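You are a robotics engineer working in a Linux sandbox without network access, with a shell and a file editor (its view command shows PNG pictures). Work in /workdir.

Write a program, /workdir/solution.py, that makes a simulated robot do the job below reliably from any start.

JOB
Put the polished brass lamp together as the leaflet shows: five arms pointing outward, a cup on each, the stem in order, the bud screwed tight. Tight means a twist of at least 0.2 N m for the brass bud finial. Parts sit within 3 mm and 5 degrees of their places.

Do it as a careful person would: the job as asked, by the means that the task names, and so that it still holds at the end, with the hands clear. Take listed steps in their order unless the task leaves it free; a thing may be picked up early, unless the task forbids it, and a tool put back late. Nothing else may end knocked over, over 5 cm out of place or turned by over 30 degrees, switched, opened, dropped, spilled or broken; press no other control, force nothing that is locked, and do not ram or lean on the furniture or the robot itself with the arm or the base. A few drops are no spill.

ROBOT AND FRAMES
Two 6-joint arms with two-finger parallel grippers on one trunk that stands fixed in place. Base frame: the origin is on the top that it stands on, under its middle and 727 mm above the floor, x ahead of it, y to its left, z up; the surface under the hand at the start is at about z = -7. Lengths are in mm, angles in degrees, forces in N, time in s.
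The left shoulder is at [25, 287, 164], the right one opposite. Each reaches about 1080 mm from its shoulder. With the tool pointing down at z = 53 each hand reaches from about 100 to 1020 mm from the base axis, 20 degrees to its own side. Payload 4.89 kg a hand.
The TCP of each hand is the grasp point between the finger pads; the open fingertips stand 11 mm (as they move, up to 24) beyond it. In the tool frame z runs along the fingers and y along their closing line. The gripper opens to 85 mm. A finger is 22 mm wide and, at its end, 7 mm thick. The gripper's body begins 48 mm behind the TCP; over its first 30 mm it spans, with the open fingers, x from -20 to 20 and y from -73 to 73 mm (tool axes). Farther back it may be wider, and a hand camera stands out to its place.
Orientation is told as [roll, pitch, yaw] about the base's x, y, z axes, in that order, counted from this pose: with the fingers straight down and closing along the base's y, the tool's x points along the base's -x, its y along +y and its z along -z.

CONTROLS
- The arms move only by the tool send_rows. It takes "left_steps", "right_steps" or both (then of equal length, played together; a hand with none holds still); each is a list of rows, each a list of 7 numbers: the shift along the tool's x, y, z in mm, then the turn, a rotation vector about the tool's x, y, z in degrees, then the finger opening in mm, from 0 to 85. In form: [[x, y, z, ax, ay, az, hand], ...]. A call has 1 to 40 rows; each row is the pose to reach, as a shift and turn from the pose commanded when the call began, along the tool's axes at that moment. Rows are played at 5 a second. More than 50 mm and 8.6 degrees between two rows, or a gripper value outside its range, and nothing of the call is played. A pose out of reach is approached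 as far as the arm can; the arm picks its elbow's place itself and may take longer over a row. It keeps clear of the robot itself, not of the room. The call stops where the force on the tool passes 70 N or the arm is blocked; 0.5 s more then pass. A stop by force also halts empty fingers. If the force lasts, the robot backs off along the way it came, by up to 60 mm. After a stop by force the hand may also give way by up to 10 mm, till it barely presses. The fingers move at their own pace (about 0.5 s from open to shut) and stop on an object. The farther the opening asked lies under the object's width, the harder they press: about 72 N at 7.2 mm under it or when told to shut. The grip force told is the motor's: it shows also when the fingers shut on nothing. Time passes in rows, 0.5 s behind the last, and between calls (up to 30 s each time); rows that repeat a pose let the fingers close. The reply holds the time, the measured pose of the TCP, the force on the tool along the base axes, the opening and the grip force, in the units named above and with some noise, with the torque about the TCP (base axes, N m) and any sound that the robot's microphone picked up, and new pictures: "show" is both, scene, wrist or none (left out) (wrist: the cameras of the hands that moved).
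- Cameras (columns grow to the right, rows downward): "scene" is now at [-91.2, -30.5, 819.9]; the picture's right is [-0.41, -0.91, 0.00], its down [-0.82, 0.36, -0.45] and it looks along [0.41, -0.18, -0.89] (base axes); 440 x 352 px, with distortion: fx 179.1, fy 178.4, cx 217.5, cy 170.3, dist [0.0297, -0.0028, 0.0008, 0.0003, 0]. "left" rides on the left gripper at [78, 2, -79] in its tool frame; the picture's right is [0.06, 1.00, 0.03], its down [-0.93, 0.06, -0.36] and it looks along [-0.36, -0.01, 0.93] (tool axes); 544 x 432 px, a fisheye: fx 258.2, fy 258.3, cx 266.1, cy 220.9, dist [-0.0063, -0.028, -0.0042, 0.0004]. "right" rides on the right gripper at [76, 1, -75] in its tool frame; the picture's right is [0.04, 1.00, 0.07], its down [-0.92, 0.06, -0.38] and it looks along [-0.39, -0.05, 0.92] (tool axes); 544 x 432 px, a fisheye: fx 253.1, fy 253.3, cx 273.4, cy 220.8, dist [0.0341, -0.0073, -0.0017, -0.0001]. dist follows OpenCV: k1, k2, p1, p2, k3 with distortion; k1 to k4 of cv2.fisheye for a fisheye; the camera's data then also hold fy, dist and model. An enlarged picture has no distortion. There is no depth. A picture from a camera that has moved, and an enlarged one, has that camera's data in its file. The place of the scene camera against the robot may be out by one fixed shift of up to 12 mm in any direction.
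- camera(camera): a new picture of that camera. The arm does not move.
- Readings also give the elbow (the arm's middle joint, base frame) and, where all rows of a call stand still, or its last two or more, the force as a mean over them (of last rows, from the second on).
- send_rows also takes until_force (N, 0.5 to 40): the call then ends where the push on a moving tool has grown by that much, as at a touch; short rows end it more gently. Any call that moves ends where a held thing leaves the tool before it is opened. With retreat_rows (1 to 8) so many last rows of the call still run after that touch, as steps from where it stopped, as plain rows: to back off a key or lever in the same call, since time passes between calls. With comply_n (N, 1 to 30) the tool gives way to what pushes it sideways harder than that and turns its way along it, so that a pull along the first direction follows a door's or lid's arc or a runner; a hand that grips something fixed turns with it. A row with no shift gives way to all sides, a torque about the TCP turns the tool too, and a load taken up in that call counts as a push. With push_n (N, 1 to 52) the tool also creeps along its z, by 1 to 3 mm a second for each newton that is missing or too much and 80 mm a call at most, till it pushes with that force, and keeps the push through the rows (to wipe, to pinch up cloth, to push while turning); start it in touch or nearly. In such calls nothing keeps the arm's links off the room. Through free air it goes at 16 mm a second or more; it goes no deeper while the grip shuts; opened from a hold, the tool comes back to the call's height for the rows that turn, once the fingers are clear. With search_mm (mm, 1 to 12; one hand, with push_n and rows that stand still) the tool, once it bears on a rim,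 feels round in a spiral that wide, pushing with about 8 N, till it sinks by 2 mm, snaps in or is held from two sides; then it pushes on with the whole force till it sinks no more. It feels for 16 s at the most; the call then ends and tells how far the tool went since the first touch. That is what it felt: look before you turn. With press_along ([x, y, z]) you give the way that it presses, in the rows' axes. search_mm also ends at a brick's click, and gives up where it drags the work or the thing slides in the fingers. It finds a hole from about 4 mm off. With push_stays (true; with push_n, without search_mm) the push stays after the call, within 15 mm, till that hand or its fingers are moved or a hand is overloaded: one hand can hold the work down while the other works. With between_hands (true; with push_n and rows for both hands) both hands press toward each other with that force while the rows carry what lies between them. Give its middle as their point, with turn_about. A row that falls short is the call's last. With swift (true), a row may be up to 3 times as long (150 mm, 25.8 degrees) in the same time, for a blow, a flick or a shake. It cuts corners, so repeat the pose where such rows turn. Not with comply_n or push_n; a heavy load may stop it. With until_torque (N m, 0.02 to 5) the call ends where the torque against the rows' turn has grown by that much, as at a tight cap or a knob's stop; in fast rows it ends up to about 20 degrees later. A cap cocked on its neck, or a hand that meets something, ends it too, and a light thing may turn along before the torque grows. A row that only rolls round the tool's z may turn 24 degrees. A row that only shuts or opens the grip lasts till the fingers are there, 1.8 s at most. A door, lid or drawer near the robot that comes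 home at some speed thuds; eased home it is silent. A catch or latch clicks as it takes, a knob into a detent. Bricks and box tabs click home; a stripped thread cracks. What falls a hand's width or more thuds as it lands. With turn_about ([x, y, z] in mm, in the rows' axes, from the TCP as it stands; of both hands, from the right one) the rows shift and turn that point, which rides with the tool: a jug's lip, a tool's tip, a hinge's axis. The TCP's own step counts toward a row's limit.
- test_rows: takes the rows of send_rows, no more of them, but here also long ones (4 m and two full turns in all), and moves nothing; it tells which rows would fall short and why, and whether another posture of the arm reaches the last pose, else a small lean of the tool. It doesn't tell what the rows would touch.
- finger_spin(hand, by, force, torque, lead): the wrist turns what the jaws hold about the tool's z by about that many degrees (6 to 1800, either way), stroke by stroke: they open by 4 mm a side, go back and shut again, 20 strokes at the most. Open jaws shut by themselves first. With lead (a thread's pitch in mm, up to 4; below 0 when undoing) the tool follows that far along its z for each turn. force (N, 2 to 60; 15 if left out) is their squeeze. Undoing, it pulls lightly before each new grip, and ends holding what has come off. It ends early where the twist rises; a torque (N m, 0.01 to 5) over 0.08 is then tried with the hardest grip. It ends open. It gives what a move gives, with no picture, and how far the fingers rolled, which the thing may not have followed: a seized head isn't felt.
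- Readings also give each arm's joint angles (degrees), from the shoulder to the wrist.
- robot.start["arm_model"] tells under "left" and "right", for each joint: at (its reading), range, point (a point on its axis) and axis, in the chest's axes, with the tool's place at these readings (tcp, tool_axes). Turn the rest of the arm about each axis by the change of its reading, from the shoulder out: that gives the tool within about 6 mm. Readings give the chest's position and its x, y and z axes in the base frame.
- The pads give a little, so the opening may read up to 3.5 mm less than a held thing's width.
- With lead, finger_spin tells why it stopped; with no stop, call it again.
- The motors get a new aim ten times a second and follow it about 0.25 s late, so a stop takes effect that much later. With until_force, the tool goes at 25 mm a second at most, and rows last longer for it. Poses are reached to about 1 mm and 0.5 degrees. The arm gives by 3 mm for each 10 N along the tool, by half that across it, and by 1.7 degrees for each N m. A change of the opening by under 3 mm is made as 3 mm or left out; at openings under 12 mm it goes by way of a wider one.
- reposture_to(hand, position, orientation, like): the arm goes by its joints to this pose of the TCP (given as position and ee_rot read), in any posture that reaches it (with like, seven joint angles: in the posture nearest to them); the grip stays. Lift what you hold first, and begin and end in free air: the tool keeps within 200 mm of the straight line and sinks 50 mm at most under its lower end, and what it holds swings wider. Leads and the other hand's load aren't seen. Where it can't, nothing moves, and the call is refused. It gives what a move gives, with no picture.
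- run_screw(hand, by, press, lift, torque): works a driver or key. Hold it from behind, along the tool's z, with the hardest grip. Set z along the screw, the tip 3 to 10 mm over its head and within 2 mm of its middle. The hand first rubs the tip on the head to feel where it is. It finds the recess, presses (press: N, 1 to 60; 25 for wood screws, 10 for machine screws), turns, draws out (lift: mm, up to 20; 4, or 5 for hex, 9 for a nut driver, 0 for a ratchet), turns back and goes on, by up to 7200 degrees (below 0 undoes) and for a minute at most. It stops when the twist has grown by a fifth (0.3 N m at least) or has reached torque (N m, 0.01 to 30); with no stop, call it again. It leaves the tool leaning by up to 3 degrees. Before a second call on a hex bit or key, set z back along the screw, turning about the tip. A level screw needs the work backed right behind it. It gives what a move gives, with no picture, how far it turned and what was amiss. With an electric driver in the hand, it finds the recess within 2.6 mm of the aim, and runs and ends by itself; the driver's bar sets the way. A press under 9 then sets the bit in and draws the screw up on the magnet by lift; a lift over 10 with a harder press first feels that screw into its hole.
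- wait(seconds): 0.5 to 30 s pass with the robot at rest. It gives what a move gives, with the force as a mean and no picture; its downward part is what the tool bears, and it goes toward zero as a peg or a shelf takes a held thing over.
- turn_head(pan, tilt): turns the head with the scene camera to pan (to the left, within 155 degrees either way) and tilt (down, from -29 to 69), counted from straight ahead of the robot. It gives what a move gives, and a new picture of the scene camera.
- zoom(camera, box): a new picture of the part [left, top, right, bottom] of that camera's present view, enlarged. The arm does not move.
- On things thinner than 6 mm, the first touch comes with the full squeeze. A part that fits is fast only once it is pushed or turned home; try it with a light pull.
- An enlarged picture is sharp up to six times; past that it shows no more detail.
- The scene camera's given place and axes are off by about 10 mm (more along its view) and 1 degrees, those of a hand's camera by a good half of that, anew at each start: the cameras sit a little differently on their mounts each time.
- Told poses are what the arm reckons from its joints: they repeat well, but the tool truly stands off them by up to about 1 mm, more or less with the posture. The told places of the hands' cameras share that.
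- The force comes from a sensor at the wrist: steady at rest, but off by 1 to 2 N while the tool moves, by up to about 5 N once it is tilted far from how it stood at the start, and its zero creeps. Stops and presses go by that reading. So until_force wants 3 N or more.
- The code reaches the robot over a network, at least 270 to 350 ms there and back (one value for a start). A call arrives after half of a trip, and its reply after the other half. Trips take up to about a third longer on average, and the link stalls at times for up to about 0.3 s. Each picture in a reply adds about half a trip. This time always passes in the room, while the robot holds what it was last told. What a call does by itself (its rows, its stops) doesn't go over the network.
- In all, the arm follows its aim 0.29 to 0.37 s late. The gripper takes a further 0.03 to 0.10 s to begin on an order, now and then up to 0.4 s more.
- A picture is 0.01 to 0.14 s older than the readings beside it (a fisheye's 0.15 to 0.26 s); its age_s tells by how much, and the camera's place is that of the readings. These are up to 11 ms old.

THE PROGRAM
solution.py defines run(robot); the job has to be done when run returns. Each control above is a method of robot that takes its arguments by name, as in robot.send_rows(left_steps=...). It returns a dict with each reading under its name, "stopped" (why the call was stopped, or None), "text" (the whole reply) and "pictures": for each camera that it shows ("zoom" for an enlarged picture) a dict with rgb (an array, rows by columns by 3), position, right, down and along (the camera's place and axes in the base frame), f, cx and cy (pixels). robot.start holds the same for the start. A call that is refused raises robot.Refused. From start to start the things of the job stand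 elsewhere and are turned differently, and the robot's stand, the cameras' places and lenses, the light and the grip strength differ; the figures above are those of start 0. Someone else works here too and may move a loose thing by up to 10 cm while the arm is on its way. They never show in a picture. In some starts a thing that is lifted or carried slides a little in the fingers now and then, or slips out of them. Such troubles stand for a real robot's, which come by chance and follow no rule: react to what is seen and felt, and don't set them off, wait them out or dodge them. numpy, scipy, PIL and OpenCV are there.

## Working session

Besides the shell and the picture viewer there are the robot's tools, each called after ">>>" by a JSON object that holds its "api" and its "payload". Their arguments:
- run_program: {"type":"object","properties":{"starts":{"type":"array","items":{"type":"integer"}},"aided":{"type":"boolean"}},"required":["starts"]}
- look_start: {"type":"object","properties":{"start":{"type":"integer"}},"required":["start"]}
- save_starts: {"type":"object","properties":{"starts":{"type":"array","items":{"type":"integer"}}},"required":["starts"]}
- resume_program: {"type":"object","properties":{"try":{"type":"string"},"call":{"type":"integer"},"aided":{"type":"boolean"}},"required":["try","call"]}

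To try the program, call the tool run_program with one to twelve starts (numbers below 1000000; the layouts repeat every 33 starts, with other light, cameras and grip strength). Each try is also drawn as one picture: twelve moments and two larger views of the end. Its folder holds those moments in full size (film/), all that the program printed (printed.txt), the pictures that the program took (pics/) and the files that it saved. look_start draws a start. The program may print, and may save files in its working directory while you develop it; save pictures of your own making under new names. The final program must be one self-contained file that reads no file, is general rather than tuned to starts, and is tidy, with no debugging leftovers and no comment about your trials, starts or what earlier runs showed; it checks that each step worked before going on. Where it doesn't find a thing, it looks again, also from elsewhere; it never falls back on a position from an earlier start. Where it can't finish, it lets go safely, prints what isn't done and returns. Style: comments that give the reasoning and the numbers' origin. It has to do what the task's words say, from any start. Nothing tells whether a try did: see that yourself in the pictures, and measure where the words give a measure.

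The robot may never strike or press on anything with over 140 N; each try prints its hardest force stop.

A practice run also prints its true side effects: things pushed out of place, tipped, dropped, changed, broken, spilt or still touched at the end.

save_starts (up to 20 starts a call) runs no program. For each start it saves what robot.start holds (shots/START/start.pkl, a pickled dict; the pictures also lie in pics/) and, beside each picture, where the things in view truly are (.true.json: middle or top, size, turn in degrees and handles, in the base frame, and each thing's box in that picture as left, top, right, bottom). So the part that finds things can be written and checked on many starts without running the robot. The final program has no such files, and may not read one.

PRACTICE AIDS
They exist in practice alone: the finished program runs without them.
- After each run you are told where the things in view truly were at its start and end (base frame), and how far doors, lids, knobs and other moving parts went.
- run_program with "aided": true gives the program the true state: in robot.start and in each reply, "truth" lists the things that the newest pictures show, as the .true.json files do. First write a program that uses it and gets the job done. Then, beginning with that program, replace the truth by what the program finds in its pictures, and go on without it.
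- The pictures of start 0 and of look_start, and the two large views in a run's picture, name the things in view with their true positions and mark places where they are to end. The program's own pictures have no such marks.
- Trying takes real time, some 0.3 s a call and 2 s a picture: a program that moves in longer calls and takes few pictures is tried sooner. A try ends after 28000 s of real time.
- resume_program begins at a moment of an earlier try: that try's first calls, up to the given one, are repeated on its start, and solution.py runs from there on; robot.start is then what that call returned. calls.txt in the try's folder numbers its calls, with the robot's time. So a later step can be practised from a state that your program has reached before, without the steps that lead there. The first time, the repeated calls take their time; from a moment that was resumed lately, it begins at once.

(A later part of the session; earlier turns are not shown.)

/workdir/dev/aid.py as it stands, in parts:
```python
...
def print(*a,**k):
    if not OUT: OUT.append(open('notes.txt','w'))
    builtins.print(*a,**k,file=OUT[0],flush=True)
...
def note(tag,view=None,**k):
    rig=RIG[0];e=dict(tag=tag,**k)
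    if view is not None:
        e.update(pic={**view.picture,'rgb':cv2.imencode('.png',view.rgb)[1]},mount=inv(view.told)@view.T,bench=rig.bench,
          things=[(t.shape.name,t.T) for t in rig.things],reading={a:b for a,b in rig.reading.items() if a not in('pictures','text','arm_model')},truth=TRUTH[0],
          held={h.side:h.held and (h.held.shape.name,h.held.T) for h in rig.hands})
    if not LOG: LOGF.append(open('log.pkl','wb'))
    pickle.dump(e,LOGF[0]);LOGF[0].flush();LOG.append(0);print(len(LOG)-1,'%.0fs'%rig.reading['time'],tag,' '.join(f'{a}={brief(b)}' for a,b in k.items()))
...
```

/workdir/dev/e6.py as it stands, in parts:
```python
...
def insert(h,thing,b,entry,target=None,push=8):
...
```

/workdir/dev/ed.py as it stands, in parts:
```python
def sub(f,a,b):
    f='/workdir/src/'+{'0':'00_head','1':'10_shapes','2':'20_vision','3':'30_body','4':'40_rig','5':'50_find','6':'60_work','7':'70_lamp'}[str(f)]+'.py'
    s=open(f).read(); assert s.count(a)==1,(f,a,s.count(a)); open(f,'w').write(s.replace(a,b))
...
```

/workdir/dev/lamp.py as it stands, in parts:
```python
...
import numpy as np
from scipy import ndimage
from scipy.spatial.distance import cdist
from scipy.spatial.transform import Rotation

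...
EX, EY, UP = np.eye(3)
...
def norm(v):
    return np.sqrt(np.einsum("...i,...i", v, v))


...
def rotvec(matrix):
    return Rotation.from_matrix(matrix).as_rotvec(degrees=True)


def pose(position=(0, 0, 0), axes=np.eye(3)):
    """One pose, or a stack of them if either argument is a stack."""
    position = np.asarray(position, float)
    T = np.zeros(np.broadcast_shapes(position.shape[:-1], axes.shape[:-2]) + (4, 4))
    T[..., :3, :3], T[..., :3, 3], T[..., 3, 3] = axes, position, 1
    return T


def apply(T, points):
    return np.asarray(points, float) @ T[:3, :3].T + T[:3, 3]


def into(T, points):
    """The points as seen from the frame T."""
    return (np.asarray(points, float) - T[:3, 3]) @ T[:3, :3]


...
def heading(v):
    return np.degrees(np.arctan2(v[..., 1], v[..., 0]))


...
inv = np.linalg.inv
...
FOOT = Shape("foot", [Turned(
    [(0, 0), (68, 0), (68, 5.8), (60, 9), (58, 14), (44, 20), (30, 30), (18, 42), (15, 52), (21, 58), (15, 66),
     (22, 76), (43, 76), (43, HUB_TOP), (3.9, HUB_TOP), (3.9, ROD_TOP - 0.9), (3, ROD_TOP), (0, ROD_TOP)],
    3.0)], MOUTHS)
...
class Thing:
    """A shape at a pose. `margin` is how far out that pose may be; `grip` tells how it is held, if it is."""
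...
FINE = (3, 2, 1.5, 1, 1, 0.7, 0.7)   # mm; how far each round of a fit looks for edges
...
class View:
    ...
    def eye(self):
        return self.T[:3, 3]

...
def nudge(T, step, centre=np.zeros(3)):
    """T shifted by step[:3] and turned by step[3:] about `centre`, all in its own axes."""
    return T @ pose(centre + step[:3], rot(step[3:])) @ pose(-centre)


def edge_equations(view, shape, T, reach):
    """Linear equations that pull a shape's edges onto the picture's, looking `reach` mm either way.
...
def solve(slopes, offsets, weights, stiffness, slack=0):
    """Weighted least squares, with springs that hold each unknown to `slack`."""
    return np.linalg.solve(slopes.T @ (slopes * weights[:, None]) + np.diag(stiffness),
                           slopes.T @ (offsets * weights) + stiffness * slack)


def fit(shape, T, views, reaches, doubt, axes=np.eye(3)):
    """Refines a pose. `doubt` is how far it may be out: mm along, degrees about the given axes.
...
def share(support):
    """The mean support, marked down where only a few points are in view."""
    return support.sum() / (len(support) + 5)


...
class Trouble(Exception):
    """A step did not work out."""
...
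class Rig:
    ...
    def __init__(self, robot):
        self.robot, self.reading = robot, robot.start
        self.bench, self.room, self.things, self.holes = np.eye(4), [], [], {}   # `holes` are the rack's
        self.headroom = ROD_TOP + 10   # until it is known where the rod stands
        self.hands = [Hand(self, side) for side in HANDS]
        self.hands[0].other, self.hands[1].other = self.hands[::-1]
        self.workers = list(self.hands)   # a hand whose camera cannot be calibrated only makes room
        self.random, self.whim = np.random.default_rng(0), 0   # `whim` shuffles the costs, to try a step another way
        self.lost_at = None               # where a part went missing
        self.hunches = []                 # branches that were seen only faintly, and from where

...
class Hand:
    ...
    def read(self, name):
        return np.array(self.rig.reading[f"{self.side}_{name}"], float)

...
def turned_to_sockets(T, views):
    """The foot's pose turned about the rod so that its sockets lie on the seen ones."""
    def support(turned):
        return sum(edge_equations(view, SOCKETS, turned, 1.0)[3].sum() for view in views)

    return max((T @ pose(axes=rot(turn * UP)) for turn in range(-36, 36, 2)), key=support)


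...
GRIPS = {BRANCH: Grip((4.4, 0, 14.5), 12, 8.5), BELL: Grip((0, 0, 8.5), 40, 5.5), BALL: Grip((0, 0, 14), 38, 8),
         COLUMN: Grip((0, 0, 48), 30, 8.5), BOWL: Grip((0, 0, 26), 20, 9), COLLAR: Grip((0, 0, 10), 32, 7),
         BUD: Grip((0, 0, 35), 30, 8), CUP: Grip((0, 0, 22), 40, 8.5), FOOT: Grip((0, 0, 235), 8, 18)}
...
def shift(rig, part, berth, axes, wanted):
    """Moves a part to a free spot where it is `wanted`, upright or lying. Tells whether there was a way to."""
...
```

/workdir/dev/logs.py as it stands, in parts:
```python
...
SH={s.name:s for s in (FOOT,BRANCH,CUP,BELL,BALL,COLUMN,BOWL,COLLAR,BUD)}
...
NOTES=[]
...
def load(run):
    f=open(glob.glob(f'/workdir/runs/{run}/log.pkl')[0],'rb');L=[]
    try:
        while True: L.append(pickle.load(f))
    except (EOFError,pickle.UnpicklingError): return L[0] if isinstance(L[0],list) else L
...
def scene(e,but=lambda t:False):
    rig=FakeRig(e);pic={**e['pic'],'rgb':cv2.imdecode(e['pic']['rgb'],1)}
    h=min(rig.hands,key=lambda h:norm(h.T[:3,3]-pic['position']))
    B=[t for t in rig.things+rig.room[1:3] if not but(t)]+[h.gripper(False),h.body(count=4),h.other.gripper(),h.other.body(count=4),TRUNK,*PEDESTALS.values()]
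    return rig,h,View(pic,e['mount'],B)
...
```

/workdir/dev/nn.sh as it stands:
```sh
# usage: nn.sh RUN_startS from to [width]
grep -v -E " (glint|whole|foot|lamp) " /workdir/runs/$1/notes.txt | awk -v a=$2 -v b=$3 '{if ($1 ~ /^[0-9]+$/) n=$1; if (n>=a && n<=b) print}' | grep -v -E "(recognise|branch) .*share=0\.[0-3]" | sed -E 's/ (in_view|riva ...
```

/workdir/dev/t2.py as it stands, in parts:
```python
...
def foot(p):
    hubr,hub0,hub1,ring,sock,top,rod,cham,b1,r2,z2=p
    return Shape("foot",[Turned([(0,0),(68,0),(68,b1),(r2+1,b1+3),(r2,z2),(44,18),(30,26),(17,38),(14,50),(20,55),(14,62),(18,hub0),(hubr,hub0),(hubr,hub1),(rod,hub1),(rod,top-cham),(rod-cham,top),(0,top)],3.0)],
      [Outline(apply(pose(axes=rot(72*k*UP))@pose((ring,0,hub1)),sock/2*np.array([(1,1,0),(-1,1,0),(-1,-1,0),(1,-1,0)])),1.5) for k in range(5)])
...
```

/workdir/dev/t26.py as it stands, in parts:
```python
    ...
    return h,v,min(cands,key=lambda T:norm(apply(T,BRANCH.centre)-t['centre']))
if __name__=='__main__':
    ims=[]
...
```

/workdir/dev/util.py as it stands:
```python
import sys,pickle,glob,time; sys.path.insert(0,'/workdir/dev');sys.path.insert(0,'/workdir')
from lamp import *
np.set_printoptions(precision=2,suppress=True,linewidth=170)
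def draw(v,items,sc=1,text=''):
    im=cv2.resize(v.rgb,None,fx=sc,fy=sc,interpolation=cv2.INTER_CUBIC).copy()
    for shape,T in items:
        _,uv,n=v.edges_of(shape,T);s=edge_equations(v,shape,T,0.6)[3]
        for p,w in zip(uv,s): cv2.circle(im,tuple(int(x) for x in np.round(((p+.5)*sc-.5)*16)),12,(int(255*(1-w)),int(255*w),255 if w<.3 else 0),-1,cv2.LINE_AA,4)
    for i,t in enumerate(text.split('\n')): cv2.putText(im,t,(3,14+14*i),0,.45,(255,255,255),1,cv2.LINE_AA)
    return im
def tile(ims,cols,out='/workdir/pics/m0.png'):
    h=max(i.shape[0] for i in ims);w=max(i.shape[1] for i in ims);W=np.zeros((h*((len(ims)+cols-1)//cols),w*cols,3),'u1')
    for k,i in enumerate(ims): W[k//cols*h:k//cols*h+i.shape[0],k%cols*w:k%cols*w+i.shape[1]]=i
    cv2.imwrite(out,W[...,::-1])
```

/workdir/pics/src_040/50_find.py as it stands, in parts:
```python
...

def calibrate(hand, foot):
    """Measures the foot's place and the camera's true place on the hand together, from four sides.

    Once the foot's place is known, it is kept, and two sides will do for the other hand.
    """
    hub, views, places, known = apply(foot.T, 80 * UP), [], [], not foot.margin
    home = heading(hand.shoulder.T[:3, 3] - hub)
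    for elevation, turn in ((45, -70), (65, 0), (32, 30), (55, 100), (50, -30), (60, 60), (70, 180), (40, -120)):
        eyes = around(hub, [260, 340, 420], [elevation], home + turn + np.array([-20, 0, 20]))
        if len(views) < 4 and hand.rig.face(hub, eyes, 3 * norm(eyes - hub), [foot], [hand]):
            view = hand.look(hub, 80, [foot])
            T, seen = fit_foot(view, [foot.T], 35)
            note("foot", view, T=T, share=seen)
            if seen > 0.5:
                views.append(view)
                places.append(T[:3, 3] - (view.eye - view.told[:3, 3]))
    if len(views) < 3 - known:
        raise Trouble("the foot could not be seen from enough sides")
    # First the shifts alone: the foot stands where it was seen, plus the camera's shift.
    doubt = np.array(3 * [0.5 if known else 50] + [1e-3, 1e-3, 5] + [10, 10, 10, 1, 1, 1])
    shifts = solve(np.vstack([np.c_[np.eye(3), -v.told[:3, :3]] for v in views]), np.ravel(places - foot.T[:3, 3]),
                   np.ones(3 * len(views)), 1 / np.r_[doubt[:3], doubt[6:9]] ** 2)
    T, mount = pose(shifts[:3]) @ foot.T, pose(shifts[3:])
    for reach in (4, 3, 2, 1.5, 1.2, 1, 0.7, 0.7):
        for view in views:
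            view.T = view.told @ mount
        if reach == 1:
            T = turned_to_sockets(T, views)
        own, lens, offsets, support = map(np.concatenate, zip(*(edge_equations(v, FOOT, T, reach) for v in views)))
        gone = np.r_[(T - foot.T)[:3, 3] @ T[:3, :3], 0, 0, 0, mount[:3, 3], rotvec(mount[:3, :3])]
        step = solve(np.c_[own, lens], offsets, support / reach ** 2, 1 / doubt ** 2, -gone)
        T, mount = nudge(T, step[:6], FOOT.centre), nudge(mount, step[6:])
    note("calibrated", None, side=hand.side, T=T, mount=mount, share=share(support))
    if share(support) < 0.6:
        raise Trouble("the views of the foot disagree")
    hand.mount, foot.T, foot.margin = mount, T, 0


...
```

```bash
cd /workdir && cat > dev/t42.py <<'E'
import sys,glob;sys.path.insert(0,'dev')
from logs import *
from scipy.linalg import block_diag
def cal(views,places,T0,known,sigma):
    doubt = np.array(3 * [0.5 if known else 50] + [1e-3, 1e-3, 5] + [10, 10, 10, 1, 1, 1]+3*len(views)*[sigma])
    shifts = solve(np.vstack([np.c_[np.eye(3), -v.told[:3, :3]] for v in views]), np.ravel(places - T0[:3, 3]),np.ones(3 * len(views)), 1 / np.r_[doubt[:3], doubt[6:9]] ** 2)
    T, mount, err = pose(shifts[:3]) @ T0, pose(shifts[3:]), np.zeros((len(views),3))
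    for reach in (4, 3, 2, 1.5, 1.2, 1, 0.7, 0.7):
        for view,e in zip(views,err): view.T = view.told @ mount@pose(e)
        if reach == 1: T = turned_to_sockets(T, views)
        R=[edge_equations(v, FOOT, T, reach) for v in views]
        own, lens, offsets, support = map(np.concatenate, zip(*R))
        gone = np.r_[(T - T0)[:3, 3] @ T[:3, :3], 0, 0, 0, mount[:3, 3], rotvec(mount[:3, :3]),err.ravel()]
        step = solve(np.c_[own, lens,block_diag(*(r[1][:,:3] for r in R))], offsets, support / reach ** 2, 1 / doubt ** 2, -gone)
        T, mount = nudge(T, step[:6], FOOT.centre), nudge(mount, step[6:12]);err+=step[12:].reshape(-1,3)
    return T,mount,[share(r[3]) for r in R],share(support),err
if __name__=='__main__':
  for run in sys.argv[1:]:
    L=load(run);V=[];known=False;M={0:{},1:{}};F={}
    for e in L:
        if e['tag']=='spot': F={0:e['T'],1:e['T']};known=False
        if e['tag']=='foot' and e['share']>.5: V.append((scene(e,lambda t:t.shape is FOOT)[2],e['T'][:3,3]))
        if e['tag']=='calibrated':
            views,pl=zip(*V);V=[];o=''
            for k,s in enumerate((1e-3,.6)):
                T,m,per,sh,err=cal(views,np.array(pl),F[k],known,s);M[k][e['side']]=m;F[k]=T
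                o+=' | %.2f min %.2f e%.1f'%(sh,min(per),norm(err).max())
            D=inv(M[0][e['side']])@M[1][e['side']]
            print(run[-3:],e['side'][0],o,'dT %.1f dM %.1f %.2f'%(norm((F[0]-F[1])[:3,3]),norm(D[:3,3]),norm(rotvec(D[:3,:3]))),end=' ;; ');known=True
    # downstream: held turned parts must be centred on the closing line; the lamp must be seen at one place
    r={0:[],1:[]};p={0:[],1:[]}
    for e in L:
        if e['tag']=='spin': break
        if e['tag'] in('held','lamp') and (e['tag']=='lamp' or e['best'][0]!='arm'):
            s=SH[e['best'][0]];rig,h,v=scene(e,lambda t:t.shape is FOOT and s is FOOT)
            if s is FOOT and h.held: v.blockers.append(Thing(h.held.shape,h.T@h.held.T,1))
            for k in(0,1):
                v.T=v.told@M[k][h.side]
                if s is FOOT:
                    if h.held: p[k].append(apply(fit(s,e['best'][1],[v],FINE,(2,2,.1,0,0,0))[0],80*UP)[:2])
                else: r[k].append(into(h.T,apply(fit(s,e['best'][1],[v],FINE[1:],(3,3,3,1,3,1),h.T[:3,:3])[0],GRIPS[s].point))[1])
    print('\n    held y',[round(float(np.sqrt(np.median(np.square(r[k])))),2) for k in(0,1)],'lamp',[round(float(np.sqrt(np.var(p[k],0).sum())),2) for k in(0,1)],flush=True)
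E
export OMP_NUM_THREADS=1; (timeout 550 python3 dev/t42.py 041_start378 041_start393 041_start372 039_start362 039_start361 036_start334 039_start352 039_start353 > /tmp/a.txt 2>&1 &  timeout 550 python3 dev/t42.py 039_start354 039_start355 039_start356 039_start357 039_start358 039_start359 039_start360 039_start345 > /tmp/b.txt 2>&1; wait); cat /tmp/a.txt /tmp/b.txt
```

```text
378 r  | 0.55 min 0.34 e0.0 | 0.79 min 0.76 e0.8 dT 0.1 dM 0.5 0.17 ;; 378 r  | 0.60 min 0.42 e0.0 | 0.78 min 0.76 e0.6 dT 0.0 dM 0.3 0.09 ;; 378 l  | 0.78 min 0.77 e0.0 | 0.80 min 0.77 e0.5 dT 0.2 dM 0.4 0.05 ;; 
    held y [0.24, 0.13] lamp [0.53, 0.54]
393 r  | 0.59 min 0.34 e0.0 | 0.82 min 0.77 e0.9 dT 0.1 dM 1.5 0.60 ;; 393 r  | 0.65 min 0.40 e0.0 | 0.82 min 0.76 e0.7 dT 0.1 dM 0.5 0.25 ;; 393 l  | 0.80 min 0.78 e0.0 | 0.81 min 0.78 e0.3 dT 0.5 dM 0.5 0.01 ;; 
    held y [0.73, 0.23] lamp [0.57, 0.61]
372 r  | 0.78 min 0.75 e0.0 | 0.80 min 0.76 e0.3 dT 0.2 dM 0.2 0.01 ;; 372 l  | 0.69 min 0.48 e0.0 | 0.87 min 0.81 e0.8 dT 1.0 dM 2.4 0.62 ;; 
    held y [0.2, 0.24] lamp [0.88, 0.82]
362 l  | 0.82 min 0.79 e0.0 | 0.85 min 0.81 e0.3 dT 0.1 dM 0.5 0.16 ;; 362 r  | 0.60 min 0.24 e0.0 | 0.88 min 0.85 e1.0 dT 0.5 dM 0.7 0.16 ;; 
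    held y [0.49, 0.31] lamp [0.32, 0.24]
361 l  | 0.75 min 0.62 e0.0 | 0.86 min 0.80 e0.5 dT 0.1 dM 0.5 0.18 ;; 361 r  | 0.65 min 0.41 e0.0 | 0.74 min 0.71 e1.0 dT 1.0 dM 1.5 0.44 ;; 
    held y [0.52, 0.26] lamp [0.79, 0.71]
334 l  | 0.65 min 0.51 e0.0 | 0.79 min 0.75 e0.8 dT 0.6 dM 0.8 0.17 ;; 334 r  | 0.86 min 0.84 e0.0 | 0.87 min 0.85 e0.4 dT 0.1 dM 0.1 0.01 ;; 
    held y [0.34, 0.27] lamp [0.92, 1.07]
352 l  | 0.79 min 0.75 e0.0 | 0.80 min 0.76 e0.2 dT 0.0 dM 0.1 0.01 ;; 352 r  | 0.84 min 0.80 e0.0 | 0.84 min 0.81 e0.4 dT 0.6 dM 0.6 0.01 ;; 
    held y [0.21, 0.19] lamp [0.32, 0.47]
353 l  | 0.84 min 0.81 e0.0 | 0.86 min 0.82 e0.2 dT 0.1 dM 0.1 0.03 ;; 353 r  | 0.83 min 0.78 e0.0 | 0.84 min 0.81 e0.5 dT 0.5 dM 0.4 0.02 ;; 
    held y [0.38, 0.21] lamp [0.55, 0.56]
354 r  | 0.87 min 0.83 e0.0 | 0.88 min 0.84 e0.3 dT 0.1 dM 0.2 0.03 ;; 354 l  | 0.81 min 0.77 e0.0 | 0.83 min 0.78 e0.4 dT 0.1 dM 0.3 0.06 ;; 
    held y [0.37, 0.31] lamp [0.35, 0.37]
355 l  | 0.85 min 0.80 e0.0 | 0.87 min 0.83 e0.3 dT 0.2 dM 0.1 0.01 ;; 355 r  | 0.83 min 0.75 e0.0 | 0.85 min 0.82 e0.4 dT 0.2 dM 0.3 0.10 ;; 
    held y [0.13, 0.13] lamp [0.21, 0.28]
356 l  | 0.82 min 0.69 e0.0 | 0.87 min 0.82 e0.4 dT 0.2 dM 0.6 0.17 ;; 356 r  | 0.73 min 0.45 e0.0 | 0.86 min 0.84 e0.7 dT 0.2 dM 0.6 0.13 ;; 
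    held y [0.22, 0.29] lamp [0.38, 0.31]
357 r  | 0.82 min 0.75 e0.0 | 0.90 min 0.87 e0.5 dT 0.2 dM 0.5 0.12 ;; 357 l  | 0.81 min 0.77 e0.0 | 0.82 min 0.77 e0.4 dT 0.4 dM 0.2 0.05 ;; 
    held y [0.2, 0.13] lamp [0.43, 0.42]
358 r  | 0.79 min 0.54 e0.0 | 0.89 min 0.87 e0.6 dT 0.1 dM 0.5 0.22 ;; 358 l  | 0.80 min 0.73 e0.0 | 0.81 min 0.75 e0.6 dT 0.7 dM 0.7 0.05 ;; 
    held y [0.06, 0.26] lamp [0.54, 0.77]
359 r  | 0.86 min 0.79 e0.0 | 0.88 min 0.83 e0.2 dT 0.3 dM 0.4 0.05 ;; 359 l  | 0.84 min 0.78 e0.0 | 0.86 min 0.79 e0.3 dT 0.3 dM 0.1 0.03 ;; 
    held y [0.23, 0.18] lamp [0.3, 0.28]
360 r  | 0.74 min 0.57 e0.0 | 0.88 min 0.82 e0.6 dT 0.0 dM 0.7 0.34 ;; 360 l  | 0.78 min 0.71 e0.0 | 0.82 min 0.77 e0.4 dT 0.3 dM 0.2 0.11 ;; 
    held y [0.82, 0.33] lamp [0.56, 0.36]
345 l  | 0.85 min 0.82 e0.0 | 0.87 min 0.82 e0.4 dT 0.1 dM 0.1 0.02 ;; 345 r  | 0.84 min 0.82 e0.0 | 0.85 min 0.82 e0.2 dT 0.1 dM 0.1 0.01 ;; 
    held y [0.3, 0.23] lamp [0.21, 0.16]
```

```bash
cd /workdir && python3 - <<'E'
import sys;sys.path.insert(0,'dev')
from ed import *
sub(0,'''from scipy import ndimage
''','''from scipy import ndimage
from scipy.linalg import block_diag
''')
s=open('src/50_find.py').read()
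a=s.index('    # First the shifts alone');b=s.index('    hand.mount, foot.T, foot.margin = mount, T, 0\n')
s=s[:a]+'''    foot.T, hand.mount = fit_foot_and_camera(views, np.array(places), foot.T, 0.5 if known else 50)
    note("calibrated", None, side=hand.side, T=foot.T, mount=hand.mount)
    foot.margin = 0
'''+s[b+len('    hand.mount, foot.T, foot.margin = mount, T, 0\n'):]
s=s.replace('''def calibrate(hand, foot):
''','''def fit_foot_and_camera(views, places, guess, how_far):
    """The foot's pose, about `how_far` from the guess, and the camera's mount that together explain the views.

    `places` are where each view alone shows the foot. The arm's reckoning is out by up to
    1 mm, differently in each posture, so each view gets a small error of its own.
    """
    doubt = np.r_[3 * [how_far], 1e-3, 1e-3, 5,   # the foot stands level
                  10, 10, 10, 1, 1, 1,            # how far a camera may sit off its told place
                  3 * len(views) * [0.6]]
    # First the shifts alone: the foot stands where it was seen, plus the camera's shift.
    shifts = solve(np.vstack([np.c_[np.eye(3), -v.told[:3, :3]] for v in views]), np.ravel(places - guess[:3, 3]),
                   np.ones(3 * len(views)), 1 / np.r_[doubt[:3], doubt[6:9]] ** 2)
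    T, mount, errors = pose(shifts[:3]) @ guess, pose(shifts[3:]), np.zeros((len(views), 3))
    for reach in (4, 3, 2, 1.5, 1.2, 1, 0.7, 0.7):
        for view, error in zip(views, errors):
            view.T = view.told @ mount @ pose(error)
        if reach == 1:
            T = turned_to_sockets(T, views)
        equations = [edge_equations(view, FOOT, T, reach) for view in views]
        apart = block_diag(*(lens[:, :3] for _, lens, _, _ in equations))
        own, lens, offsets, support = map(np.concatenate, zip(*equations))
        gone = np.r_[(T - guess)[:3, 3] @ T[:3, :3], 0, 0, 0, mount[:3, 3], rotvec(mount[:3, :3]), errors.ravel()]
        step = solve(np.c_[own, lens, apart], offsets, support / reach ** 2, 1 / doubt ** 2, -gone)
        T, mount = nudge(T, step[:6], FOOT.centre), nudge(mount, step[6:12])
        errors += step[12:].reshape(-1, 3)
    note("agreed", None, share=share(support), error=norm(errors).max())
    if share(support) < 0.55 or norm(errors).max() > 2.5:   # as when the foot was moved between two views
        raise Trouble("the views of the foot disagree")
    return T, mount


def calibrate(hand, foot):
''')
open('src/50_find.py','w').write(s)
E
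sh build.sh dev/aid.py dev/e9.py; grep -n -A22 "^def calibrate" src/50_find.py | tail -8
cat > dev/t43.py <<'E'
import sys,glob;sys.path.insert(0,'dev')
from logs import *
R=[]
for d in sorted(glob.glob('runs/03[23679]_start*')):
    run=d.split('/')[1]
    try: L=load(run)[:40]
    except Exception: continue
    V=[];known=False
    for e in L:
        if e['tag']=='spot': F=e['T'];known=False
        if e['tag']=='foot' and e['share']>.5: V.append((scene(e,lambda t:t.shape is FOOT)[2],e['T'][:3,3]))
        if e['tag']=='calibrated':
            views,pl=zip(*V);V=[]
            F,m=fit_foot_and_camera(views,np.array(pl),F,.5 if known else 50);known=True
            R.append((NOTES[-1]['share'],NOTES[-1]['error'],norm((F-e['T'])[:3,3]),abs((heading(F[:,0])-heading(e['T'][:,0])+36)%72-36)))
R=np.array(R);print(len(R));print(np.sort(R,0)[[0,1,2,len(R)//2,-3,-2,-1]].T.round(2))
E
OMP_NUM_THREADS=1 timeout 550 python3 dev/t43.py
for t in spot foot branch refound; do echo -n "$t: "; grep -h "s $t " runs/03[23679]_*/notes.txt runs/041_*/notes.txt | sed 's/.*share=//; s/ .*//' | sort -g | awk '{a[NR]=$1} END{for(i=1;i<=14;i++)printf "%s ",a[i]; print "... median",a[int(NR/2)],"n",NR}'; done
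```

```text
303-                places.append(T[:3, 3] - (view.eye - view.told[:3, 3]))
304-    if len(views) < 3 - known:
305-        raise Trouble("the foot could not be seen from enough sides")
306-    foot.T, hand.mount = fit_foot_and_camera(views, np.array(places), foot.T, 0.5 if known else 50)
307-    note("calibrated", None, side=hand.side, T=foot.T, mount=hand.mount)
308-    foot.margin = 0
309-
310-
96
[[0.71 0.71 0.72 0.85 0.89 0.9  0.9 ]
 [0.14 0.14 0.15 0.4  0.96 1.   1.01]
 [0.03 0.04 0.05 0.23 1.04 1.46 1.52]
 [0.   0.   0.   0.04 0.4  0.42 0.67]]
spot: 0.713 0.716 0.721 0.736 0.772 0.776 0.778 0.779 0.781 0.784 0.788 0.794 0.794 0.796 ... median 0.839 n 54
foot: 0.476 0.673 0.732 0.732 0.745 0.75 0.751 0.756 0.756 0.758 0.761 0.762 0.765 0.767 ... median 0.862 n 425
branch: 0.0508 0.0539 0.0616 0.0618 0.0632 0.0695 0.0703 0.0743 0.0749 0.076 0.0764 0.0781 0.0809 0.0829 ... median 0.183 n 897
refound: 0.566 0.591 0.594 0.598 0.61 0.615 0.63 0.639 0.64 0.649 0.65 0.668 0.67 0.671 ... median 0.695 n 46
```

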